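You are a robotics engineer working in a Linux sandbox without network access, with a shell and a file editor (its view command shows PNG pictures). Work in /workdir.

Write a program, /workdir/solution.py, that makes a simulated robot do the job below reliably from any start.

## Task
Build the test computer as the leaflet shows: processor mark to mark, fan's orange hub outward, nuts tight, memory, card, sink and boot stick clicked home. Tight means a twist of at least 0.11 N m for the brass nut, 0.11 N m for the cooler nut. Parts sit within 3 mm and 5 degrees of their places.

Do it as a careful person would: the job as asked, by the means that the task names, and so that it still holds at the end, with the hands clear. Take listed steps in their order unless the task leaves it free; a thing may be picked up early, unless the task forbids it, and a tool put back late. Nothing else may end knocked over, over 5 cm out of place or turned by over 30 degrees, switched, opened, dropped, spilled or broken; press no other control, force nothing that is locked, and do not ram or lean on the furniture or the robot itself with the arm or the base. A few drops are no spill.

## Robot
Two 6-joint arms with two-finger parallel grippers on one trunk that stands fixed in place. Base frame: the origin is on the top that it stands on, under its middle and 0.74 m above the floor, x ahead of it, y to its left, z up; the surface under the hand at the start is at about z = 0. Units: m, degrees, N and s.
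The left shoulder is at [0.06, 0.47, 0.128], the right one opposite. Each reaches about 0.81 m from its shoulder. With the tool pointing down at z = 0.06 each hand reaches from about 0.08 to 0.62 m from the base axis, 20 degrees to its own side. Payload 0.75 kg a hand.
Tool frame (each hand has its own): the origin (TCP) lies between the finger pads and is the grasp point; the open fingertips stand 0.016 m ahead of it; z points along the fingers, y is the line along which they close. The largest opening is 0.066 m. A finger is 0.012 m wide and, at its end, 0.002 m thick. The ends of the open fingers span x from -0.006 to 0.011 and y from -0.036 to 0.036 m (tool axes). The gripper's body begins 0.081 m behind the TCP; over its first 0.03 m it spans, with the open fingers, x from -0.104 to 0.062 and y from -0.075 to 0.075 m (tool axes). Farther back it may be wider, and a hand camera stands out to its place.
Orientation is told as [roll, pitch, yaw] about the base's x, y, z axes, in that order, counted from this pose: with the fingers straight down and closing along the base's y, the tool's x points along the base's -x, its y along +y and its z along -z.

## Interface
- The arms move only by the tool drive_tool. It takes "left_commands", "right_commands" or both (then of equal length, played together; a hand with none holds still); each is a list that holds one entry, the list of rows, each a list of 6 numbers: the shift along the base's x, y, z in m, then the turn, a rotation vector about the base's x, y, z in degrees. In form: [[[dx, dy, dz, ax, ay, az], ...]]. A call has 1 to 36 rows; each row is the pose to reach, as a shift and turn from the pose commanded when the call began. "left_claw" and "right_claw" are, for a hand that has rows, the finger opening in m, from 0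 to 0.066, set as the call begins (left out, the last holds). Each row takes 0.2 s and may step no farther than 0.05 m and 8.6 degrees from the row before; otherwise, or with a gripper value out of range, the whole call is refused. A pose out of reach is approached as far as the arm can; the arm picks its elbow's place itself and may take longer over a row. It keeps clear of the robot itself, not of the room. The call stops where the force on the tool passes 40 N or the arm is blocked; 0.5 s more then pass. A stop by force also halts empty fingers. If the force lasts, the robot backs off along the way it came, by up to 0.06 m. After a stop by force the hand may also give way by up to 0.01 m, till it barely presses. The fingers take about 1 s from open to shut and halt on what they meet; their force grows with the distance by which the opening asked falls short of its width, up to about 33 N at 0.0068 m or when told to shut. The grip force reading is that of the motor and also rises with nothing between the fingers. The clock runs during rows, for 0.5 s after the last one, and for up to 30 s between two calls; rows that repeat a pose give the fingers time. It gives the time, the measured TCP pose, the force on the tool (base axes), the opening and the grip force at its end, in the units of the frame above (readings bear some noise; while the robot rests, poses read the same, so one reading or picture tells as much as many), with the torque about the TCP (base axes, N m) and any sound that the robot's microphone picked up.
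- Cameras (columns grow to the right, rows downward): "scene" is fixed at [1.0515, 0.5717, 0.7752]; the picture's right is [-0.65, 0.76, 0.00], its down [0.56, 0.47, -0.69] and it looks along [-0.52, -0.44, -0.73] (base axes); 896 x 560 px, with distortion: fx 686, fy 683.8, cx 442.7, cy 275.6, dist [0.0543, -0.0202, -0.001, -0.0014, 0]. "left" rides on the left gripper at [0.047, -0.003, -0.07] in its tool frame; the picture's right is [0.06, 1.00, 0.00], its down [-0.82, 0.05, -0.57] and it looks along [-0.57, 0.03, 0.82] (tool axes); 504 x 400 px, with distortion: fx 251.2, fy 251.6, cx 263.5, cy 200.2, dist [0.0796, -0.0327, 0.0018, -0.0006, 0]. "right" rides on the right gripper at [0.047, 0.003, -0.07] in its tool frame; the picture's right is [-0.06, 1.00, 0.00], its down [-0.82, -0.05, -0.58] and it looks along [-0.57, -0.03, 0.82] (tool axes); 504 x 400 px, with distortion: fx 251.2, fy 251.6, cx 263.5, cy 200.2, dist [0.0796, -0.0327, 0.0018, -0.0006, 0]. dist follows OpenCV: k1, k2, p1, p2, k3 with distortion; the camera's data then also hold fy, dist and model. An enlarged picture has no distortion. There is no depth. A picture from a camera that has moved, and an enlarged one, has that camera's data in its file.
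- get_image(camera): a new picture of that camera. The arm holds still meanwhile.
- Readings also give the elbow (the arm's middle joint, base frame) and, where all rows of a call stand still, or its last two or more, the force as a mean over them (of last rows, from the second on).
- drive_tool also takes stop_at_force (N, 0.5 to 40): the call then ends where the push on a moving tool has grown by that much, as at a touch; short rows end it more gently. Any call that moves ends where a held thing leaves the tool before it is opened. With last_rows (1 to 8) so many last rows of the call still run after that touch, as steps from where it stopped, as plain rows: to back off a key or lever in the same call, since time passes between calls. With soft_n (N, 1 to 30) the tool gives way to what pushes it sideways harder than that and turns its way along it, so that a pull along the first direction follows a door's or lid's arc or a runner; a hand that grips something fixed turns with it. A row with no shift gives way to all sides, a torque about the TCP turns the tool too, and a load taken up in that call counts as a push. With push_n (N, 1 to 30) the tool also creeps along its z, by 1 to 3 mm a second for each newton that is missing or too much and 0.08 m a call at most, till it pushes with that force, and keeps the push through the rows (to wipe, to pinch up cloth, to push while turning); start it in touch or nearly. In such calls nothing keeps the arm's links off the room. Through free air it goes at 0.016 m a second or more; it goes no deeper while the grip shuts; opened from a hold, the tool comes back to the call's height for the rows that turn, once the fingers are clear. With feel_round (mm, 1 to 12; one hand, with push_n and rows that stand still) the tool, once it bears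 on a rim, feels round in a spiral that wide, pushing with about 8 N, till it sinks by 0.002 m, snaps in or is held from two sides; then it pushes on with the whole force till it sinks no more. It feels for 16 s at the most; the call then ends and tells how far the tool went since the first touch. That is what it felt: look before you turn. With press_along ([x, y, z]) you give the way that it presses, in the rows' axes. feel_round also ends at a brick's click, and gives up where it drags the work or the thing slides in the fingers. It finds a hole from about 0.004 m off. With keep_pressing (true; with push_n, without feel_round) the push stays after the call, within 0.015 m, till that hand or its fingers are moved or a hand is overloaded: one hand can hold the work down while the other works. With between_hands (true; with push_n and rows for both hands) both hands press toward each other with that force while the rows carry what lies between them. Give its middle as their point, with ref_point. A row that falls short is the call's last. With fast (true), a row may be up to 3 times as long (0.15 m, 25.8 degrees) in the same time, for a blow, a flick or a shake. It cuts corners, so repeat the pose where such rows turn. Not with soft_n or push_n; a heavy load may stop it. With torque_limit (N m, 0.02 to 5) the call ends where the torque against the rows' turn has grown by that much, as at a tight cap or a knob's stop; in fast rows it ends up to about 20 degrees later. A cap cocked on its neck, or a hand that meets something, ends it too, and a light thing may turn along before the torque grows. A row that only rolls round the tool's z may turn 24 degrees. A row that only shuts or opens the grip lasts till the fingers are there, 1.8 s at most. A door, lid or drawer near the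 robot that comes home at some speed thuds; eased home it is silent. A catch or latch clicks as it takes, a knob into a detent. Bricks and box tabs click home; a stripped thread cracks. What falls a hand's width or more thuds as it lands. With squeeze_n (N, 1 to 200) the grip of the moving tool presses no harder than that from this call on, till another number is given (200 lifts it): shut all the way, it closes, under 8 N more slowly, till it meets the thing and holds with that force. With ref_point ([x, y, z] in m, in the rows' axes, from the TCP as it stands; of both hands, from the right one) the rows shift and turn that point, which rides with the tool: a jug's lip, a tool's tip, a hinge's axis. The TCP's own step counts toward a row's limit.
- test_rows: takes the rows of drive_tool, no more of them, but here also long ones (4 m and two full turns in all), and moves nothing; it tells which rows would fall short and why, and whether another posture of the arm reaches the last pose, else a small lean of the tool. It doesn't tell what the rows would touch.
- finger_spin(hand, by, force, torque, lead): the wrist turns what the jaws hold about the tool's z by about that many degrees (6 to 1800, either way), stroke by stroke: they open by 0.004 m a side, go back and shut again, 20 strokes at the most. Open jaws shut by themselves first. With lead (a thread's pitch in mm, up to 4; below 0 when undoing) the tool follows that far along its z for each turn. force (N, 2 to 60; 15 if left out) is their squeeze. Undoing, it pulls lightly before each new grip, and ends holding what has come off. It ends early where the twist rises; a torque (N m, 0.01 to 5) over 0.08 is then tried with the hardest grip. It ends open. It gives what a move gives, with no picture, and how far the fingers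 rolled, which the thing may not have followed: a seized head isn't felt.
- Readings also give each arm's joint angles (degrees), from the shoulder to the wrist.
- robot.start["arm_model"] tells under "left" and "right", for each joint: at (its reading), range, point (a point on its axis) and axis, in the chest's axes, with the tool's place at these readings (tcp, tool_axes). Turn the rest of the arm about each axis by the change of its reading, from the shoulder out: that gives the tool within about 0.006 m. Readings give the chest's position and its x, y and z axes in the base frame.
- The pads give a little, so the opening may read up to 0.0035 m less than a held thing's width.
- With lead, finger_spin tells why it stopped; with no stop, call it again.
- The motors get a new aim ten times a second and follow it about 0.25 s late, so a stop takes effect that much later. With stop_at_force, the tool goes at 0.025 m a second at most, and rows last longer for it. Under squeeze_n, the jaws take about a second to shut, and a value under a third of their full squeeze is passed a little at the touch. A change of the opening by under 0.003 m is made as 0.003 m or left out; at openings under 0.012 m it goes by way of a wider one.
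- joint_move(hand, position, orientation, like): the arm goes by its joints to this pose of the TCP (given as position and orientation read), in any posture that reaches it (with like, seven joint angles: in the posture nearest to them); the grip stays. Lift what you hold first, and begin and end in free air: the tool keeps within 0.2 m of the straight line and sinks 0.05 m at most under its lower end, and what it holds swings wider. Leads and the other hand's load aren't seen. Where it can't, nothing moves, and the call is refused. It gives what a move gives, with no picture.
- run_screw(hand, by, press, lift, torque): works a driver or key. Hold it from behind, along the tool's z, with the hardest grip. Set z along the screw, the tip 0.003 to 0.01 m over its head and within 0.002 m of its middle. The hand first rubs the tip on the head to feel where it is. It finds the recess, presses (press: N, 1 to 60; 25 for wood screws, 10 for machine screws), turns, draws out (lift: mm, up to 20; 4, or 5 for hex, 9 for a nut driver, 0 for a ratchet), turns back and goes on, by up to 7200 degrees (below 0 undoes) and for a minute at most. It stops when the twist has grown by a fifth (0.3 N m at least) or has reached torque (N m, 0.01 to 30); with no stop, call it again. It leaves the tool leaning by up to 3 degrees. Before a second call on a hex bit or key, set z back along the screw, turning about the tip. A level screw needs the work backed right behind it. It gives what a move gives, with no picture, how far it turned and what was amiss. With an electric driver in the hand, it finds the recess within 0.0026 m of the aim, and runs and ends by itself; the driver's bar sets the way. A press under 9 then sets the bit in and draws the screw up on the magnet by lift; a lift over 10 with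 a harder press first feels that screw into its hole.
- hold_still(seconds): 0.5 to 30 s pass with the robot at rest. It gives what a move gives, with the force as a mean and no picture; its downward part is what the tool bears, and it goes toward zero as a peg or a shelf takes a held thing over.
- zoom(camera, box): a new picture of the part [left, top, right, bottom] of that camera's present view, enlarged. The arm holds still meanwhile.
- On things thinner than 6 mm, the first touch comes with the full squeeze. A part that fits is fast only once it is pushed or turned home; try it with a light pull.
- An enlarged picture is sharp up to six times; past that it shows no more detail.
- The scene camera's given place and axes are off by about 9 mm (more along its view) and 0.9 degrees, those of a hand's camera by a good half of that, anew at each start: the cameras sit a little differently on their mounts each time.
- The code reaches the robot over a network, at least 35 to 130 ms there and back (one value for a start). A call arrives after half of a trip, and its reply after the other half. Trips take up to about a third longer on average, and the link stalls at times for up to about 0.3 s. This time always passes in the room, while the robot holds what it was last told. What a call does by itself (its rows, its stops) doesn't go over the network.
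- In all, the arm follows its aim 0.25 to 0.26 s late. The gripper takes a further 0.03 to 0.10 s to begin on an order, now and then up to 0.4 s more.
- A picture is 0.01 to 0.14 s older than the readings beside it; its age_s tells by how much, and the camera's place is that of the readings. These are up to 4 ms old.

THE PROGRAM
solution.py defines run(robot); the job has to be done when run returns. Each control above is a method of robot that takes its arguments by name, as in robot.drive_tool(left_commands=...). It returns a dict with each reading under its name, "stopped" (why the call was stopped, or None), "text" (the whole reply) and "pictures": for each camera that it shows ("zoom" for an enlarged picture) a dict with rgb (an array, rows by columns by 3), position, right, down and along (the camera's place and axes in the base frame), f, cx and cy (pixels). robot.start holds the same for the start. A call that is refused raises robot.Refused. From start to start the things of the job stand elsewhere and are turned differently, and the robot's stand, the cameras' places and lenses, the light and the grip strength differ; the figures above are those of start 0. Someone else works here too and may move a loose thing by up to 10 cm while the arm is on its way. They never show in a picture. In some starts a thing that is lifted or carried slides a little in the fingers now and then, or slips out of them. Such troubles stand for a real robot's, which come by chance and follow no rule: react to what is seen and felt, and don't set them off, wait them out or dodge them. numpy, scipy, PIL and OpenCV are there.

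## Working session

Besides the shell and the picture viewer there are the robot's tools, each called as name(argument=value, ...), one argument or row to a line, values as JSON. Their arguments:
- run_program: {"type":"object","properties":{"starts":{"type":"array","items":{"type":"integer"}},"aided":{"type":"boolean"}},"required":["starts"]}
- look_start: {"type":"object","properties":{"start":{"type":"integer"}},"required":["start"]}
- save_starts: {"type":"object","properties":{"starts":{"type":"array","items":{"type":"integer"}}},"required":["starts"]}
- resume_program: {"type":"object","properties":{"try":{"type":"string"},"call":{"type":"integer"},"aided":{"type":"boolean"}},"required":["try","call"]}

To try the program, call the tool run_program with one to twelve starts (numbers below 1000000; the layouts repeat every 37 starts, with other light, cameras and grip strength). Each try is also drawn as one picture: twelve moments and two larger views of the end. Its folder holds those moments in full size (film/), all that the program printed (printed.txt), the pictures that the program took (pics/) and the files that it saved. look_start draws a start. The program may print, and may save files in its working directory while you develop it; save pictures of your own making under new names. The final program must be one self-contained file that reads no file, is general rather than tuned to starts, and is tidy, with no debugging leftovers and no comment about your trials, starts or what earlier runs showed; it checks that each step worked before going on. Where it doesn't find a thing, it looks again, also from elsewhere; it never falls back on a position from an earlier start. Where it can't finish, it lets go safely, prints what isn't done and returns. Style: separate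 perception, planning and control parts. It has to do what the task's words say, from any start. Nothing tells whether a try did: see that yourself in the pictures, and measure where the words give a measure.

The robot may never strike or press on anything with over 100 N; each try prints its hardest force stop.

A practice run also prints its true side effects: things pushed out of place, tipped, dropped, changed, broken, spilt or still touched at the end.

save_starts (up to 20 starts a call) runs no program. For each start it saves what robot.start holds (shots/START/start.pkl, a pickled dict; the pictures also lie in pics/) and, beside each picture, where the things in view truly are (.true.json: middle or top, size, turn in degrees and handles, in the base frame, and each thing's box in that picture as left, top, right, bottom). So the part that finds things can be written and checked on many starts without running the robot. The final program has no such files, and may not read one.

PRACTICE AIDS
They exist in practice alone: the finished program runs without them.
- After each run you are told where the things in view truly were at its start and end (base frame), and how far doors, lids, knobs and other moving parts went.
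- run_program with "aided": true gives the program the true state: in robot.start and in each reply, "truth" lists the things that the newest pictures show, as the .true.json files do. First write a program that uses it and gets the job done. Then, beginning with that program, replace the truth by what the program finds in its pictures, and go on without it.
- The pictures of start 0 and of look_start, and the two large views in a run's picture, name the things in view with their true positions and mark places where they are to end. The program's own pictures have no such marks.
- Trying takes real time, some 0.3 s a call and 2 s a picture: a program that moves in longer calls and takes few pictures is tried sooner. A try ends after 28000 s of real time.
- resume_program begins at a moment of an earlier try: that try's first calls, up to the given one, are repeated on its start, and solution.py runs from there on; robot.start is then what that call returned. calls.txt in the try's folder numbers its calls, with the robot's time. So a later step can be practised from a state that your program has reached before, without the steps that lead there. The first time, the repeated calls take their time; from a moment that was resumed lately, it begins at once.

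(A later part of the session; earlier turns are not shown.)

```bash
cd /workdir; sed -n 420,722p src/g_planning.py; grep -n "def nut" -A8 src/b_models.py; grep -n "def fan" -A14 src/b_models.py; grep -n "def drive" -A8 src/b_models.py; grep -n "def trays" -A40 src/b_models.py
```

```text
def best_stance(accesses):
    best = Stance(None, None, 0, None, np.inf)
    for access in accesses:
        bounds = access.least
        for index in np.argsort(bounds):
            if bounds[index] >= best.cost:
                break
            best = min(best, access.stance(index), key=lambda stance: stance.cost)
    if best.arm is None:
        raise Trouble("no room for the hand")
    return best


def stance_at(world, tools, width, place, moves, obstacles, margin):
    """The best of some tool poses, given relative to a place, for either arm."""
    grasps = Grasps(np.array(tools), np.full(len(tools), width), np.zeros(len(tools)), dict.fromkeys(range(len(tools)), True))
    weightless = replace(COIN, weight=0)
    return best_stance(Access(arm, weightless, grasps, [place], moves, obstacles, margin) for arm in world.arms.values())


def hand_axes(leans):
    """Orientations of a hand that closes along a level line."""
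    return [rot(Z * yaw * DEG) @ rot(Y * lean * DEG) @ DOWN for yaw, lean in product(range(0, 360, 15), leans)]


def plan_press(world, part):
    """The stance in which the tips of the shut fingers touch the top of a seated part."""
    crown = np.r_[np.array(part.kind.crown) * MM, 0]
    crown[2] = part.shape.top_near(crown[:2])
    tools = [pose(axes, crown - (TIP @ axes.T)[(TIP @ axes[2]).argmin()]) for axes in hand_axes(np.arange(-45, 46, 10))]
    return stance_at(world, tools, 0, part.pose, [raised(-2 * MM), raised(0.02)], world.obstacles([part]), 0)


def plan_drag(world):
    """How to pull the frame a little nearer to the arms by a standoff: a stance and the move, or None."""
    x, y = carry(inverse(world.stand.pose), world.frame.pose[:3, 3])[:2]
    if x < 0.43:
        return None
    obstacles = world.obstacles([world.frame]) + [(Shape(world.frame.shape.solids[1:3]), world.frame.pose)]
    for index in (0, 1) if y > 0.015 else (1, 0):
        standoff, move = np.array(STANDOFFS[index]) * MM, PULLS[index] * min((x - 0.41) / 0.033, 1)
        tools = [pose(axes, np.r_[standoff, 0.0205] - axes @ PAD) for axes in hand_axes(np.arange(-40, 41, 10))]
        with suppress(Trouble):
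            return stance_at(world, tools, 8.5 * MM, world.frame.pose, [raised(0), partial(np.dot, shift(move))],
                             obstacles, 2 * TAKING), move
    return None


@dataclass
class Swing:
    """A way to turn a part that lies flat about one of its edges: the tool's poses, and the part's before and after."""
    arm: Arm
    tools: np.ndarray
    before: np.ndarray
    after: np.ndarray
    cost: float


def lies_flat(part):
    """Whether a part that is too broad for the fingers lies on its broad side."""
    return part.kind in (FAN, CARD, DRIVE) and abs(part.pose[2, (part.shape.high - part.shape.low).argmin()]) > 0.8


def best_swing(world, part, swings, opening):
    """Of some swings, the one that is easiest for its arm and leaves the hand the most room."""
    obstacles, best = world.obstacles([part]), None
    for swing in swings:
        smooth = np.abs(np.diff(swing.arm.joints_for(swing.tools)[0], axis=0)).max() < 30 * DEG
        swing.cost += posture_cost(swing.arm, swing.tools).max() if smooth else np.inf
    for swing in sorted(swings, key=lambda swing: swing.cost):
        if swing.cost >= (best.cost if best else 60):
            break
        swing.cost += max(hand_cost(tool, opening, obstacles) + link_cost(swing.arm, tool, obstacles) for tool in swing.tools[::3])
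        swing.cost += hand_cost(swing.tools[0], opening, [part.body])
        best = swing if swing.cost < (best.cost if best else 60) else best
    if best is None:
        raise Trouble(f"no room to raise the {part.name}")
    return best


def plan_rearing(world, card):
    """Lift the card by the tab of its bracket until it stands on its far end. At first the pads slip round on the tab."""
    place, swings = card.pose, []
    spin, angles = unit(np.cross(place[:3, 1], Z)), np.linspace(0, np.arccos(place[2, 1]), 13)
    hinge = min(carry(place, np.array([[0, -80, 58], [30, -80, 58]]) * MM), key=lambda corner: corner[2])
    places = [turn_about(spin * angle, hinge) @ place for angle in angles]
    for arm, (grasp, _), slip in product(world.arms.values(), CARD_TAB.tools(-X * np.sign(place[2, 0])), (35, 50, 65)):
        tools = [turn_about(-spin * min(angle, slip * DEG), carry(each @ grasp, PAD)) @ each @ grasp
                 for angle, each in zip(angles, places)]
        swings.append(Swing(arm, np.array(tools), place, places[-1], slip / 20 + max(lean_cost(np.array(tools))) / 2))
    return best_swing(world, card, swings, NARROWEST)


def plan_tipping(world, part):
    """Push a slab's narrow face forward and up with the shut fingertips until the slab stands on the opposite one."""
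    place, half, swings = part.pose, (part.shape.high - part.shape.low) / 2, []
    thin, loose = half.argmin(), world.obstacles([part, world.table])
    up, relief = place[:3, thin] * np.sign(place[2, thin]), Relief(world.bodies([part]), BENCH_LOW, BENCH_HIGH)
    for axis, sign in product({0, 1, 2} - {thin}, (1, -1)):
        ahead = sign * place[:3, axis]
        hinge, touch = part.middle + ahead * half[axis] - up * half[thin], part.middle - ahead * half[axis] + 0.35 * up * half[thin]
        level, angles = unit(ahead * [1, 1, 0]), np.linspace(0, np.arccos(-ahead[2]), 16)
        moves = [shift(level * 8 * MM * min(angle / (25 * DEG), 1)) @ turn_about(np.cross(up, ahead) * angle, hinge) for angle in angles]
        tips = [touch - 6 * MM * level] + [carry(move, touch + 2 * MM * ahead) for move in moves]
        after = moves[-1] @ place
        foot = carry(after, part.shape.skin)
        ground = relief.under(foot[foot[:, 2] < foot[:, 2].min() + 2 * MM] + 4 * MM * np.array([[level], [-level]]))
        cost = 40 * half[axis] + 6 * (np.ptp(ground) > 2 * MM) + 3 * angles[-1]
        cost += 30 * ((foot[:, :2] < BENCH_LOW) | (foot[:, :2] > BENCH_HIGH)).any()
        cost += 20 * any(gap(carry(move @ place, part.shape.skin), loose, 4 * MM) < 4 * MM for move in moves[5::5])
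        for arm, lean, roll in product(world.arms.values(), (25, 35, 45, 55), range(0, 360, 90)):
            along = rot(np.cross(level, Z) * lean * DEG) @ -Z
            across = rot(along * roll * DEG) @ np.cross(level, Z)
            axes = np.c_[np.cross(across, along), across, along]
            tools = [pose(axes, tip - axes @ TIP[(TIP @ axes.T @ level).argmax()] if roll % 180 == 0 else tip - axes @ TIP.mean(axis=0))
                     for tip in tips]
            swings.append(Swing(arm, np.array(tools), place, after, cost + abs(lean - 45) / 10 + 2 * (roll % 180 == 0)))
    return best_swing(world, part, swings, 0)


def plan_wiggle(world, arm, nut):
    """Tool poses that twist and rock a gripped nut off a thin wall, on which it may be wedged."""
    tool, foot, obstacles = arm.tool.pose, nut.pose[:3, 3], world.obstacles([nut, world.table])

    def cost(turn):
        turned = raised(3 * MM)(turn_about(turn, foot) @ tool)
        return posture_cost(arm, turned) + hand_cost(turned, arm.opening, obstacles) - 9 * np.linalg.norm(turn)

    turns = [min((axis * sign * angle * DEG for angle in (35, 20, 10)), key=cost)
             for axis, sign in product((tool[:3, 2], tool[:3, 0], tool[:3, 1]), (1, -1))]
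    return np.array([raised(1.5 * MM * (index + 1))(turn_about(turn, foot) @ tool) for index, turn in enumerate(turns + [0 * Z])])


def plan_pick(world, part):
    """A stance for taking a part up at all."""
    obstacles = world.obstacles([part])
    return best_stance(take for grasps in (part.kind.grasps, part.kind.lying_grasps(part.pose)) if grasps
                       for take in takings(world, part, grasps, obstacles))


def plan_aside(world, part):
    """A stance for leaving a held part in its holder, or else on a free spot of the table, as upright as may be."""
    arm, obstacles = world.holder(part), world.obstacles(world.family(part))
    choices = [[part.holder]] if part.holder is not None else []
    for _, attitudes in groupby(part.kind.attitudes, lambda axes: round(axes[2, 2])):
        places = [at(x, y * arm.side, yaw=yaw) @ pose(axes, -Z * (part.shape.corners @ axes[2]).min())
                  for axes in attitudes for x, y, yaw in product(ASIDE_XS, ASIDE_YS, (0, 120, 240))
                  if x > -200 or y < 350]
        choices.append([place for place in places
                        if gap(carry(place, part.shape.skin[::4]) + 9 * MM * Z, obstacles, 8 * MM) >= 8 * MM])
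    for places in filter(None, choices):
        stance = Access(arm, part.kind, held_grasp(world, part), places, [raised(0), raised(0.03)], obstacles, LEAVING).stance(0)
        if stance.cost < 30:
            return stance
    raise Trouble(f"no place to put the {part.name} down")


def raised(height):
    return lambda place: shift(Z * height) @ place


def line(arm, start, end, step=15 * MM):
    """Joint angles along a straight line of the tool, without its start."""
    move, turn = difference(start, end)
    count = int(max(np.linalg.norm(move) / step, np.linalg.norm(turn) / (5 * DEG))) + 1
    tools = np.array([between(start, end, (index + 1) / count) for index in range(count)])
    return list(np.clip(arm.joints_for(tools)[0], JOINT_LOW - 4 * DEG, JOINT_HIGH + 4 * DEG))


def stride(start, end):
    """A length for the way between two sets of joint angles, in which turns of the tool count too."""
    move, turn = difference(posture(start).tool, posture(end).tool)
    return max(np.linalg.norm(move), 0.32 * np.linalg.norm(turn), 0.2 * np.abs(end - start).max())


def paced(waypoints, longest, shortest):
    """Points along a path in joint space, closer together near its ends, with their distance from the nearer end."""
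    fine = [waypoints[0]]
    for start, end in zip(waypoints, waypoints[1:]):
        count = int(np.abs(end - start).max() / (8 * DEG)) + 1
        fine += [start + (end - start) * (index + 1) / count for index in range(count)]
    marks = np.cumsum([0] + [stride(start, end) + 1e-9 for start, end in zip(fine, fine[1:])])
    spots = [0.0]
    while spots[-1] < marks[-1]:
        spots.append(spots[-1] + min(longest, shortest + 0.6 * spots[-1], shortest + 0.4 * (marks[-1] - spots[-1])))
    spots = np.array(spots[1:]) * marks[-1] / spots[-1]
    return np.array([np.interp(spots, marks, column) for column in np.transpose(fine)]).T, np.minimum(spots, marks[-1] - spots)


class Router:
    """Finds a way for one arm and its load past the things and the other arm."""
    MARGIN = 14 * MM

    def __init__(self, world, arm, opening):
        load = world.family(arm.tool)
        self.arm = arm
        self.obstacles = world.obstacles(load) + world.other(arm).bodies()
        carried = [(thing.shape, inverse(arm.tool.pose) @ thing.pose) for thing in load]
        self.points = np.concatenate([skin(hand_bodies(at(), opening), 3)] + [
            carry(place, shape.skin[::len(shape.skin) // 700 + 1]) for shape, place in carried])

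    def room(self, joints):
        *links, tool = self.arm.links_at(joints)
        return min(gap(carry(tool, self.points), self.obstacles, self.MARGIN),
                   gap(skin(zip(LINKS, links), 4), self.obstacles[1:], self.MARGIN))

    def shortfall(self, waypoints, least, enough):
        """By how much a path is more cramped than it should be, which near its ends is as much as they are.
        Infinite if it touches something, or falls short by more than enough."""
        worst = 0.0
        for joints, distance in zip(*paced(waypoints, 22 * MM, 8 * MM)):
            wanted = min(self.MARGIN - MM, least - 1.5 * MM + 0.08 * distance)
            short = wanted - self.room(joints)
            if short > min(enough, 2 * MM + 0.6 * max(wanted, 0)):
                return np.inf
            worst = max(worst, short)
        return worst

    def arch(self, start, end, height, outward=False):
        """Straight up to a height, over to the other end, perhaps with the hand held out in between, and straight down."""
        arm = self.arm
        first, last = arm.links_at(start)[2], arm.links_at(end)[2]
        up, over = (shift(Z * max(height - tool[2, 3], 0)) @ tool for tool in (first, last))
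        middle = [np.r_[(start[0] + end[0]) / 2, arm.joints_for(rest_pose(arm, 0.45, height))[0][1:]]] if outward else []
        return [start] + line(arm, first, up, 0.03) + middle + line(arm, over, over) + line(arm, over, last, 0.03)[:-1] + [end]

    def ways(self, start, end, lowest):
        if not lowest:
            yield [start, end]
        for height, outward in product((0.09, 0.14, 0.19, 0.25, 0.32, 0.39), (False, True)):
            if height >= max(lowest, 0.2 * outward):
                yield self.arch(start, end, height, outward)

    def detours(self, start, end):
        """Ways that leave one end, or both, at a slant."""
        random = np.random.default_rng(0)

        def slant(joints):
            tool, way = self.arm.links_at(joints)[2], unit(random.normal(size=3) + 0.7 * Z)
            return [joints] + line(self.arm, tool, shift(way * random.uniform(0.03, 0.13)) @ tool, 0.03)

        for count in range(120):
            out, back = slant(start) if count % 3 != 1 else [start], slant(end) if count % 3 else [end]
            yield out[:-1] + self.arch(out[-1], back[-1], random.uniform(0.2, 0.42), random.random() < 0.5) + back[-2::-1]

    def way(self, start, end, lowest=0.0):
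        """The first of some ever higher ways that is free, or else the least cramped, without its start."""
        least = min(self.room(start), self.room(end))
        best, worst = None, self.MARGIN
        for ways, ample in ((self.ways(start, end, lowest), 0), (self.detours(start, end), 4 * MM)):
            for waypoints in ways:
                shortfall = self.shortfall(waypoints, least, worst)
                if shortfall < worst:
                    best, worst = waypoints, shortfall
                if worst <= ample:
                    break
            if worst <= 6 * MM:
                break
        if best is None:
            raise Trouble(f"no free way for the {self.arm.name} arm")
        note("travel", self.arm.name, len(best), worst / MM) if worst > 0 else None
        return best[1:]


def way_out(world, arm, opening, room):
    """A short straight move to where the hand has some room at an opening. Empty if none is needed, or none is found."""
    now, then = Router(world, arm, arm.opening), Router(world, arm, opening)
    tool, least = arm.tool.pose, min(now.room(arm.joints) - 1.5 * MM, room)
    if then.room(arm.joints) >= room:
        return []
    ways = (Z, unit(Z - tool[:3, 2]), unit(Z + 0.8 * unit(arm.shoulder.pose[:3, 3] - tool[:3, 3])))
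    for distance, way in product((0.02, 0.04, 0.07, 0.11, 0.16), ways):
        waypoints = line(arm, tool, shift(way * distance) @ tool)
        if then.room(waypoints[-1]) >= room and min(map(now.room, waypoints)) >= least:
            return waypoints
    return []


def rest_pose(arm, reach=0.22, height=0.27):
    """The hand in front of its shoulder, out of the other's way and out of the scene camera's sight lines."""
    return arm.shoulder.pose @ pose(rot(Y * -12 * DEG) @ DOWN, [reach, 0.03 * arm.side, height - SHOULDER[2]])


def lookout(world, arm, point, distance, bearing=None):
    """A tool pose from which the arm's camera sees a point past the fingers, if need be from a given side; or None."""
    sight = unit(arm.camera.local[:3, :3] @ [0, -0.33, 1])
    tools, costs = [], []
    for heading, slant, roll in product(np.arange(-180, 180, 30), (0, 20, 40), np.arange(-180, 180, 30)):
        along = rot(Z * heading * DEG) @ rot(Y * -slant * DEG) @ -Z
        turn = np.cross(sight, along)
        axes = rot(along * roll * DEG) @ rot(unit(turn) * np.arccos(sight @ along))
        tools.append(pose(axes, point - distance * along - axes @ arm.camera.local[:3, 3]))
        costs.append((slant / 40) ** 2 if bearing is None else 12 * np.sum((along - bearing) ** 2))
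    tools = np.array(tools)
    costs = np.array(costs) + posture_cost(arm, tools) + 0.3 * lean_cost(tools)
    costs += np.abs(arm.joints_for(tools)[0] - arm.joints).max(axis=1) / (120 * DEG)
    router = Router(world, arm, WIDEST)
    for index in np.argsort(costs)[:40]:
        if costs[index] < np.inf and router.room(arm.joints_for(tools[index])[0]) >= router.MARGIN:
            return tools[index]
    return None
115:def nut(colour):
116-    return Shape([rod((0, 0), 7.87, (2.9, 12.9), colour, sides=24), rod((0, 0), 4.5, (0, 2.9), colour, exact=False),
117-                  spot(0, 0, 2.1, 12.9, tuple(0.35 * np.array(colour)))])
118-
119-
120-def coin():
121-    return Shape([rod((0, 10), 10, (-1.6, 1.6), STEEL, axis=0, sides=32)])
122-
123-
152:def fan():
153-    solids = [box((-40, 40), (8.4 * side, 12.5 * side), (0, 80), CREAM) for side in (1, -1)]
154-    return Shape(solids + [rod((40, 0), 40, (-8.4, 8.4), CREAM, 1, 24, False),
155-                           rod((40, 0), 37, (-12.53, 12.53), BROWN, 1, 32),
156-                           rod((40, 0), 10, (-12.56, 0), ORANGE, 1, 12, False),
157-                           rod((40, 0), 13, (0, 12.56), CREAM, 1, 12, False)])
158-
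159-
160-def memory():
161-    return Shape([bevelled((-63.1, 63.1), (-3.3, 3.3), (9, 40), RED, 0.95), box((-66.5, 66.5), (-0.8, 0.8), (0, 31), BLACK),
162-                  box((44, 60.2), (-3.5, 3.5), (9, 40.2), WHITE)])
163-
164-
165-def card():
166-    solids = [box((0.9, 30), (-80, 90.2), (12.2, 105.1), WHITE), box((-0.8, 0.8), (-80.2, 91.5), (8, 105.3), BLACK),
179:def drive():
180-    labels = [box((-28, 28), about(4.85 * side, 0.03), (38.7, 89), PALE) for side in (1, -1)]
181-    return Shape([bevelled((-35.1, 35.1), (-4.85, 4.85), (0, 100), TEAL, 0.6)] + labels)
182-
183-
184-def blade(side):
185-    """The slim end of a finger in the tool's axes, with the hand shut."""
186-    corners = [[-1.3, 0, 15.3], [8.4, 0, 15.3], [-1.3, 1.9, 15.3], [8.4, 1.9, 15.3],
187-               [-14.3, 3.5, -20], [15.4, 3.5, -20], [-14.3, 17.4, -20], [15.4, 17.4, -20]]
59:def trays():
60-    solids = [box((-420, 225), (-590, 590), (-20, 0), MAT, False)]
61-    for side in (1, -1):
62-        ys = sorted(side * np.array(TRAY_Y))
63-        solids += [box(TRAY_X, ys, (0, TRAY_FLOOR), GREY)] + walls(TRAY_X, ys, (TRAY_FLOOR, TRAY_RIM), 2.8, GREY)
64-    holders = [((-90, 235), (44, 16), 14, 3), ((-90, 375), (20.8, 20.8), 9.5, 2.5), ((90, 348), (4.6, 8.5), 14, 2),
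65-               ((10, 300), (38.5, 8.3), 25, 2.8), ((10, 340), (38.5, 8.3), 25, 2.8), ((147, 412), (3.6, 12.1), 11.3, 1.8),
66-               ((45, 380), (70, 6.7), 18, 2.8), ((45, 418), (70, 6.7), 18, 2.8)]
67-    for centre, half, top, wall in holders:
68-        solids += pocket(centre, half, (TRAY_FLOOR, top), wall, 0.9, SLATE, SLATE)
69-    solids += [box(about(7 + x, 2.2), about(240, 28.2), (TRAY_FLOOR, 12), SLATE) for x in (-11.3, 11.3)]
70-    solids += [box(about(83, 11), about(235, 11), (TRAY_FLOOR, 12), SLATE, False),
71-               box((-117, -109), about(-340, 48), (TRAY_FLOOR, 12), SLATE, False),
72-               box((-100, -84.5), about(-335, 75), (TRAY_FLOOR, 16), SLATE, False)]
73-    solids += [box((-8, 142), about(y, 6), (TRAY_FLOOR, 17.8), SLATE, False) for y in (-390, -235)]
74-    return Shape(solids)
75-
76-
77-def leaflet():
78-    face = [[x + back, y, z] for x, z in ((-150, 0), (-270, 285)) for y in (-213, 213) for back in (0, -3)]
79-    return Shape([Solid(np.array(face, float), WHITE, False), box((-335, -150), (-213, 213), (0, 4), WHITE, False)])
80-
81-
82-def frame():
83-    solids = [bevelled((-105, 105), (-165, 165), (4, 12), ALLOY, 1.5),
84-              box(about(POST[0], 5.8), about(POST[1], 5.8), (12, 138), ALLOY), stud(*POST, 138, 147)]
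85-    solids += [rod(centre, 4.5, (12, 24), BRASS, sides=6) for centre in BOARD_STUDS + STANDOFFS]
86-    solids += [stud(*centre, 24, 33) for centre in BOARD_STUDS]
87-    for centre in BAYS:
88-        solids += pocket(centre, (39, 8.9), (12, 47), 3.5, 1.7, (68, 66, 65), (68, 66, 65))
89-    return Shape(solids)
90-
91-
92-def board():
93-    solids = [box((-95.4, 95.8), (-114.8, 114.8), (-1.6, 0), DARK_BLUE), box((-92, 94), (-90, 90), (-0.1, 0.01), BLUE),
94-              spot(-80, -100, 2.4, 0, HOLE), spot(82, 100, 2.4, 0, HOLE),
95-              patch([(43.8, -40.2), (60.2, -40.2), (60.2, -23.9)], 0, YELLOW),
96-              box((-58, -48), (-64.2, -30.2), (0, 8.3), WHITE), box((-34.5, 45), (90, 113.6), (0, 31), (160, 160, 160)),
97-              box(about(20, 19), about(0, 19), (0, 2.7), (80, 80, 82)), box(about(20, 16), about(0, 16), (0, 2.75), BRASS),
98-              box(about(79, 10), about(45, 15), (0, 1.15), (90, 90, 92))]
99-    solids += [spot(x, y, 2.85, 0.02, BLACK, 1.4) for x, y in ((-81.3, -82.9), (-81.3, 82.9), (84.2, 82.9))]
```

```bash
cd /workdir; cat lg; grep -n "locate\|REVIEW\|TWIST\|=====\|ROUTE\|TROUBLE" runs/020_start31/log.txt | head -40; grep -h "REVIEW.*nut" runs/020_start*/log.txt | awk '{print $(NF-7), $(NF-6)}' | head -0; grep -h "REVIEW .* nut" runs/020_start*/log.txt | sed 's/.*\] True//; s/.*\] False/F/' | awk '{print $1, $2}' | sort -k1,1 -k2,2n | awk '{a[$1]=a[$1]" "$2} END{for(k in a) print k": "a[k]}'
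```

```text
#!/bin/bash
# lg RUN [pattern-from] [n]: filtered log
grep -v -E '#|crept|guess|haul|stroke |travel|stops so far|^.[0-9]+ [0-9]+. (lower|push|at grasp|sight) ' runs/$1/log.txt | sed -e 's/np.True_/T/g; s/np.False_/F/g; s/  */ /g' | cut -c1-170
90:[62 79] ===== 0 main board
91:[62 79] ROUTE main board [('r', 5, 15), ('r', 7, 15)] False
119:[92 110] REVIEW main board [np.True_, np.True_] True 0.0 -0.43 [ 0.   0.5 -0.8 -0.2  0.  -0. ]
120:[92 110] ===== 1 brass nut on the board
121:[92 110] ROUTE brass nut [('l', 3, 15), ('l', 3, 15), ('r', 2, 15), ('r', 1, 15)] False
132:[110 143] ROUTE brass nut [('r', 2, 15), ('r', 1, 15)] False
164:[137 175] REVIEW brass nut [np.True_, np.False_] True 4.2 4.14 [ 0.3 -0.1  4.1 -0.2 -0.4  0.2]
192:[175 266] TWIST True 0.11 23.7 [-0.01 -0.02 -0.05  0.02  0.12  0.09]
199:[177 266] REVIEW brass nut [np.True_, False] True 0.0 -0.69 [ 0.4 -0.3 -0.7 -0.3 -0.1 -1.4]
200:[177 266] ===== 2 brass nut on the board
201:[177 266] ROUTE brass nut [('l', 2, 23), ('l', 3, 23)] False
212:[184 281] TROUBLE Missing("the brass nut isn't where it was") 
231:[194 304] locate brass nut 13 0.86 2.3 3 [ 151.4  312.1   19.7 -179.8   -6.7    0.7]
232:[194 304] ROUTE brass nut [('l', 4, 15), ('l', 1, 64), ('r', 1, 64), ('r', 7, 53)] True
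279:[245 375] REVIEW brass nut [np.True_, np.True_] True 4.2 -0.07 [ 0.1 -0.6 -0.1 -0.2 -0.  -1.2]
355:[326 592] TWIST False 0.09 23.7 [ 0.02 -0.01  0.01  0.04  0.   -0.01]
362:[328 592] REVIEW brass nut [np.True_, False] True 0.0 -2.59 [-1.3 -0.7 -2.6  0.6  0.4 -0.1]
397:[368 681] TWIST False 0.09 23.7 [ 0.    0.   -0.02  0.03  0.   -0.01]
404:[370 681] REVIEW brass nut [np.True_, np.True_] True 0.0 -3.17 [-0.4 -0.2 -3.2  0.2  0.   2.1]
405:[370 681] ===== 3 coin cell
406:[370 681] ROUTE coin cell [('l', 3, 0), ('l', 7, 46)] False
435:[402 713] REVIEW coin cell [np.True_, False] True 0.0 -0.19 [ 0.1  1.2 -0.2 -0.   0.3  0.6]
436:[402 713] ===== 4 chipset sink
437:[402 713] ROUTE chipset sink [('l', 5, 30), ('l', 5, 30)] False
465:[433 753] ===== 5 processor
468:[434 753] ROUTE processor [('l', 7, 22), ('l', 6, 23)] False
498:[461 786] REVIEW processor [np.True_, np.True_] True 0.0 0.63 [-0.2  0.2  0.4 -0.1 -0.7 -0.2]
499:[461 786] ===== 6 contact frame
500:[461 786] ROUTE contact frame [('l', 3, 8), ('l', 3, 8), ('r', 5, 37), ('r', 4, 37)] False
517:[487 836] ROUTE contact frame [('l', 3, 23), ('l', 5, 23)] False
543:[515 869] REVIEW contact frame [np.True_, np.True_] True 0.0 0.55 [ 0.2  0.1 -0.   0.7  0.5 -0.4]
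544:[515 869] ===== 7 tower cooler
545:[515 869] ROUTE tower cooler [('l', 1, 22), ('l', 2, 23), ('r', 2, 30), ('r', 3, 30)] False
558:[535 899] ROUTE tower cooler [('r', 2, 30), ('r', 3, 30)] False
585:[563 937] REVIEW tower cooler [np.True_, np.True_] True 0.0 1.49 [ 1.1 -0.1  1.   0.3 -0.2 -0.2]
586:[563 937] ===== 8 cooler nut
587:[563 937] ROUTE cooler nut [('l', 2, 15), ('l', 3, 15)] False
617:[595 975] REVIEW cooler nut [np.True_, False] True 4.2 3.76 [-0.  -0.3  3.8  0.2 -0.1 -1.3]
671:[674 1167] TWIST True 0.08 23.7 [0.02 0.01 0.04 0.05 0.1  0.12]
676:[676 1167] REVIEW cooler nut [np.True_, False] True 0.0 -0.52 [ 0.  -0.3 -0.5  0.3 -0.2 -0.3]
4.2:  -0.07 2.5 2.84 3.14 3.26 3.26 3.35 3.37 3.4 3.55 3.56 3.69 3.74 3.76 3.76 3.82 3.83 3.84 3.85 3.87 3.88 3.91 3.93 3.95 3.95 3.95 3.96 4.0 4.01 4.02 4.04 4.06 4.06 4.09 4.13 4.14 4.17 4.18 4.2 4.23 4.23 4.28 4.28 4.29 4.3 4.31 4.36 4.39 4.41 4.42 4.44 4.55 4.66 4.74 4.76 4.79 4.81 4.94 5.0 5.58
0.0:  -3.17 -2.59 -1.39 -1.31 -0.97 -0.93 -0.82 -0.81 -0.8 -0.69 -0.59 -0.58 -0.57 -0.57 -0.54 -0.52 -0.49 -0.44 -0.39 -0.37 -0.34 -0.32 -0.31 -0.25 -0.25 -0.23 -0.22 -0.21 -0.18 -0.17 -0.16 -0.16 -0.15 -0.12 -0.11 -0.09 -0.09 -0.08 -0.06 -0.05 -0.05 -0.04 -0.04 -0.03 -0.01 -0.0 0.03 0.03 0.06 0.06 0.1 0.11 0.15 0.17 0.21 0.3 0.42 0.44 0.45 0.51 0.59 0.6
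```

```bash
cd /workdir; grep -h "TWIST" runs/020_start*/log.txt | cut -c1-150; grep -h "twins" runs/020_start*/log.txt | grep fan | cut -c1-120
```

```text
[134 235] TWIST True 0.06 23.7 [-0.01  0.04  0.07  0.02  0.11  0.18]
[217 387] TWIST True 0.09 23.7 [0.01 0.07 0.06 0.05 0.11 0.09]
[481 777] TWIST True 0.1 23.7 [ 0.01 -0.01  0.04  0.1   0.06  0.1 ]
[702 1179] TWIST False 0.11 23.7 [ 0.04  0.01  0.03  0.04  0.05 -0.02  0.01  0.08  0.01  0.07]
[761 1298] TWIST False 0.11 23.7 [0.09 0.08 0.05 0.06 0.13 0.02 0.03 0.1 ]
[1050 1707] TWIST True 0.11 23.7 [-0.01  0.    0.    0.05  0.16  0.18]
[166 260] TWIST True 0.1 23.7 [ 0.   -0.03  0.03  0.03  0.14  0.11]
[275 454] TWIST True 0.09 23.7 [0.04 0.03 0.04 0.21 0.12 0.11]
[670 1079] TWIST True 0.1 23.7 [0.03 0.04 0.02 0.06 0.12 0.17]
[821 1360] TWIST True 0.0 23.7 [0.   0.08 0.1  0.07 0.11 0.13 0.12 0.17]
[1141 1799] TWIST True 0.11 23.7 [-0.03  0.01  0.02 -0.02  0.18  0.2 ]
[175 259] TWIST True 0.09 23.7 [0.04 0.01 0.04 0.07 0.13 0.1 ]
[263 435] TWIST True 0.08 23.7 [0.01 0.03 0.03 0.08 0.14 0.11]
[558 878] TWIST True 0.08 23.7 [ 0.03  0.07  0.03 -0.02  0.13  0.1 ]
[721 1160] TWIST True 0.08 23.7 [-0.03  0.09  0.13 -0.05  0.16  0.13  0.11  0.14  0.18  0.08]
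[1013 1566] TWIST True 0.1 23.7 [ 0.    0.02 -0.02  0.02  0.16  0.14]
[195 348] TWIST True 0.11 23.7 [0.02 0.03 0.05 0.06 0.18 0.13]
[298 526] TWIST True 0.09 23.7 [-0.01  0.    0.03  0.04  0.12  0.08]
[682 1202] TWIST True 0.07 21.7 [0.08 0.05 0.08 0.11 0.08 0.14]
[879 1572] TWIST True 0.13 23.7 [ 0.04  0.04 -0.01  0.08  0.03  0.08  0.06  0.1   0.09  0.14]
[1241 2048] TWIST True 0.08 23.7 [0.03 0.01 0.   0.03 0.11 0.12]
[187 271] TWIST True 0.11 23.7 [ 0.04 -0.02  0.01  0.07  0.13  0.08]
[303 477] TWIST True 0.11 23.7 [ 0.   -0.03  0.04  0.12  0.1   0.1 ]
[693 1086] TWIST True 0.1 23.7 [0.05 0.06 0.03 0.05 0.11 0.03 0.12 0.14]
[872 1398] TWIST True 0.08 21.7 [0.02 0.02 0.05 0.17 0.05 0.15 0.17 0.16 0.11 0.12]
[1185 1855] TWIST True 0.1 23.7 [0.02 0.02 0.03 0.01 0.12 0.1 ]
[146 249] TWIST True 0.13 23.7 [-0.01  0.01  0.01  0.03  0.12  0.12]
[236 403] TWIST True 0.08 23.7 [ 0.01  0.01  0.03 -0.01  0.16  0.11]
[542 876] TWIST True 0.1 23.7 [0.01 0.04 0.01 0.04 0.14 0.1 ]
[690 1162] TWIST True 0.06 23.7 [0.09 0.08 0.13 0.1  0.14 0.14 0.12 0.13]
[980 1581] TWIST True 0.08 23.7 [ 0.04 -0.   -0.01  0.06  0.15  0.1 ]
[176 261] TWIST True 0.12 23.7 [ 0.01 -0.05  0.01  0.02  0.13  0.08]
[282 465] TWIST True 0.08 23.7 [-0.    0.02  0.01  0.07  0.15  0.1 ]
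[674 1089] TWIST True 0.09 23.7 [ 0.   -0.01 -0.02  0.03  0.03  0.13  0.08  0.1 ]
[853 1394] TWIST True 0.11 23.7 [0.02 0.04 0.07 0.11 0.07 0.09 0.15 0.14 0.12 0.02]
[1137 1805] TWIST True 0.1 23.7 [-0.04  0.01  0.01  0.01  0.08  0.08]
[183 281] TWIST True 0.06 23.7 [0.02 0.02 0.03 0.02 0.15 0.14]
[290 476] TWIST True 0.08 23.7 [ 0.01  0.   -0.11  0.11  0.12  0.2 ]
[666 1094] TWIST True 0.09 23.7 [0.02 0.06 0.01 0.02 0.18 0.08 0.   0.08]
[834 1410] TWIST True 0.16 23.7 [ 0.02 -0.05  0.01  0.07  0.1   0.12  0.    0.11  0.08  0.12]
[1112 1820] TWIST True 0.09 23.7 [-0.04 -0.03 -0.02  0.01  0.08  0.08]
[147 226] TWIST True 0.14 23.7 [ 0.   -0.02 -0.01  0.01  0.09  0.09]
[235 385] TWIST True 0.09 23.7 [-0.01  0.04  0.07  0.07  0.1   0.08]
[540 847] TWIST True 0.11 23.7 [0.04 0.07 0.03 0.09 0.02 0.09]
[701 1144] TWIST True -0.02 23.7 [0.09 0.02 0.11 0.16 0.04 0.09 0.21 0.11]
[986 1543] TWIST True 0.1 23.7 [0.02 0.01 0.02 0.08 0.09 0.1 ]
[184 298] TWIST True 0.06 23.7 [0.11 0.04 0.08 0.04 0.11 0.12]
[314 524] TWIST True 0.1 23.7 [ 0.01 -0.01  0.01  0.02  0.    0.14  0.09  0.1 ]
[677 1098] TWIST True 0.08 23.7 [0.02 0.04 0.04 0.04 0.09 0.11 0.07 0.16]
[864 1414] TWIST True 0.08 23.7 [0.08 0.11 0.03 0.04 0.11 0.08 0.09 0.14 0.08 0.12 0.15 0.19]
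[1511 2208] TWIST True 0.08 23.7 [ 0.03 -0.01 -0.04  0.03  0.19  0.15]
[189 324] TWIST True 0.12 23.7 [-0.03  0.01 -0.04 -0.06  0.09  0.08]
[274 466] TWIST True 0.06 23.7 [ 0.01  0.02 -0.02  0.01  0.13  0.18]
[611 949] TWIST True 0.08 23.7 [0.07 0.02 0.07 0.07 0.11 0.08]
[786 1259] TWIST True 0.07 23.7 [0.09 0.02 0.17 0.11 0.15 0.1  0.07 0.1  0.11 0.19]
[1112 1976] TWIST True 0.04 23.7 [-0.    0.04  0.01  0.04  0.18  0.12]
[175 266] TWIST True 0.11 23.7 [-0.01 -0.02 -0.05  0.02  0.12  0.09]
[326 592] TWIST False 0.09 23.7 [ 0.02 -0.01  0.01  0.04  0.   -0.01]
[368 681] TWIST False 0.09 23.7 [ 0.    0.   -0.02  0.03  0.   -0.01]
[674 1167] TWIST True 0.08 23.7 [0.02 0.01 0.04 0.05 0.1  0.12]
[841 1480] TWIST True 0.12 23.7 [-0.06  0.08  0.03  0.08  0.03  0.1   0.04  0.15  0.11  0.17]
[1165 1952] TWIST True 0.08 23.7 [0.06 0.07 0.05 0.05 0.09 0.11]
[764 1298] twins fan scene [ 1200.44 -1200.44] 1247
[824 1360] twins fan scene [-416.  416.] 416
[724 1160] twins fan scene [ 3.11 -3.11] 63
[727 1171] twins fan left [ 184.45 -184.45] 262
[882 1572] twins fan scene [-257.  257.] 257
[875 1398] twins fan scene [ 52. -52.] 52
[693 1162] twins fan scene [ 1030.57 -1030.57] 1074
[856 1394] twins fan scene [ 23.5 -23.5] 51
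[837 1410] twins fan scene [-3.03  3.03] 71
[840 1423] twins fan left [ 180.75 -180.75] 249
[704 1144] twins fan scene [ 350. -350.] 350
[867 1414] twins fan scene [ 73.02 -73.02] 132
[789 1259] twins fan scene [ 337. -337.] 337
[844 1480] twins fan scene [-1.34  1.34] 72
[847 1491] twins fan left [ 190.21 -190.21] 255
```

```bash
cd /workdir; grep -h "twins" runs/020_start*/log.txt | grep -v fan | sed 's/.*twins//' | sort | cut -c1-100; sed -n 205,232p runs/020_start31/log.txt | cut -c1-160
```

```text
 memory stick scene [ 1027.65 -1027.65] 1043
 memory stick scene [ 104.94 -104.94] 171
 memory stick scene [ 107.83 -107.83] 194
 memory stick scene [ 1116.49 -1116.49] 1142
 memory stick scene [ 131.79 -131.79] 191
 memory stick scene [ 143.72 -143.72] 237
 memory stick scene [ 312.17 -312.17] 346
 memory stick scene [ 336.25 -336.25] 348
 memory stick scene [ 342.25 -342.25] 361
 memory stick scene [ 357.86 -357.86] 374
 memory stick scene [ 360.59 -360.59] 377
 memory stick scene [ 363.66 -363.66] 375
 memory stick scene [ 366.72 -366.72] 382
 memory stick scene [ 386.77 -386.77] 393
 memory stick scene [ 391.79 -391.79] 409
 memory stick scene [ 395.21 -395.21] 415
 memory stick scene [ 408.14 -408.14] 423
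 memory stick scene [ 482.67 -482.67] 495
 memory stick scene [ 666.48 -666.48] 672
 memory stick scene [ 696.78 -696.78] 719
 memory stick scene [ 716.27 -716.27] 733
 memory stick scene [ 762.31 -762.31] 773
 memory stick scene [ 808.68 -808.68] 822
 memory stick scene [ 819.77 -819.77] 840
 processor left [371.14  20.1   28.1    8.1 ] 403
 processor left [375.39  79.21  75.21  55.21] 431
 processor left [379.84  14.1   20.1    4.1 ] 402
 processor scene [266.   233.36 235.36 235.36] 540
 processor scene [267.75  66.99  70.99  68.99] 313
 processor scene [279.12  29.28  35.28  35.28] 304
 processor scene [281.78 172.18 170.18 176.18] 498
 processor scene [291.94 169.34 185.34 195.34] 542
 processor scene [324.52 113.22 115.22 121.22] 433
 processor scene [356.86  78.49  82.49  82.49] 408
 processor scene [372.8   84.37  88.37  84.37] 426
 processor scene [454.92  19.64  17.64  33.64] 469
 processor scene [489.1  104.85 110.85 108.85] 550
 processor scene [500.29 -13.06   8.94  22.94] 502
 processor scene [510.57   1.12  15.12  29.12] 518
[182 281]    #89 left trays: ok s=0.89 n=470 z=2.0 [-0.   0.  -0.7] [-0.  0.  0.]
[182 281]    #90 left brass nut: NO s=0.29 n=86 z=4.0 [ 0.5 13.   0.7] [-4.3 -0.1  0.4]
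[183 281]    #91 scene trays: ok s=0.64 n=371 z=3.1 [0.3 0.  0.1] [ 0.  0. -0.]
[183 281]    #92 scene brass nut: NO s=0.02 n=99 z=0.2 [ 0.1 -0.1 -0. ] [-0. -0. -0.]
[184 281]    #93 scene trays: ok s=0.76 n=366 z=2.0 [0.1 0.1 0. ] [0. 0. 0.]
[184 281]    #94 scene brass nut: NO s=0.06 n=89 z=1.0 [-2.1 -2.3  0.1] [ 0.3 -0.3 -0.3]
brass nut on the board: the brass nut isn't where it was
[184 281] TROUBLE Missing("the brass nut isn't where it was") 
[186 284]    #95 scene frame: ok s=0.68 n=560 z=0.3 [-0.5 -0.2 -0. ] [0.  0.  0.1]
[188 291]    #96 scene trays: ok s=0.68 n=497 z=0.7 [-0. -0. -0.] [-0. -0.  0.]
[188 291] guess brass nut [150. 307.  12.] 0.79 10 1.34 1.34
[188 291] guess brass nut [163. 310.  12.] 0.67 13 1.44 1.44
[188 291] guess brass nut [152. 302.  11.] 0.49 10 1.45 1.45
[188 291] guess brass nut [148. 313.  11.] 0.52 22 1.45 1.45
[188 291] guess brass nut [160. 305.  12.] 0.57 10 1.51 1.51
[188 291] guess brass nut [151. 313.  17.] 0.96 20 1.3 1.3
[188 291] guess brass nut [151. 316.  11.] 0.56 19 1.32 1.32
[188 291] guess brass nut [151. 311.   5.] 0.93 31 1.27 1.27
[188 291] guess brass nut [ 98. 289.  32.] 0.68 19 0.61 0.61
[189 291]    #97 scene brass nut: ok s=0.78 n=76 z=0.9 [0.2 0.2 0. ] [0.6 2.1 2.6]
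[190 291]    #98 scene trays: ok s=0.68 n=556 z=0.8 [-0.  0. -0.] [-0.  0.  0.]
[190 291]    #99 scene frame: NO s=0.00 n=0 z=0.0 [0. 0. 0.] [0. 0. 0.]
[192 300]    #100 left trays: ok s=0.84 n=580 z=1.3 [0.  1.  0.5] [ 0.3 -0.   0.1]
[192 300]    #101 left frame: NO s=0.00 n=0 z=0.0 [0. 0. 0.] [0. 0. 0.]
[194 304]    #102 left trays: ok s=0.93 n=527 z=1.2 [-0.4 -0.7 -0.7] [-0.1  0.2 -0.1]
[194 304]    #103 left frame: NO s=0.00 n=0 z=0.0 [0. 0. 0.] [0. 0. 0.]
[194 304] locate brass nut 13 0.86 2.3 3 [ 151.4  312.1   19.7 -179.8   -6.7    0.7]
[194 304] ROUTE brass nut [('l', 4, 15), ('l', 1, 64), ('r', 1, 64), ('r', 7, 53)] True
```

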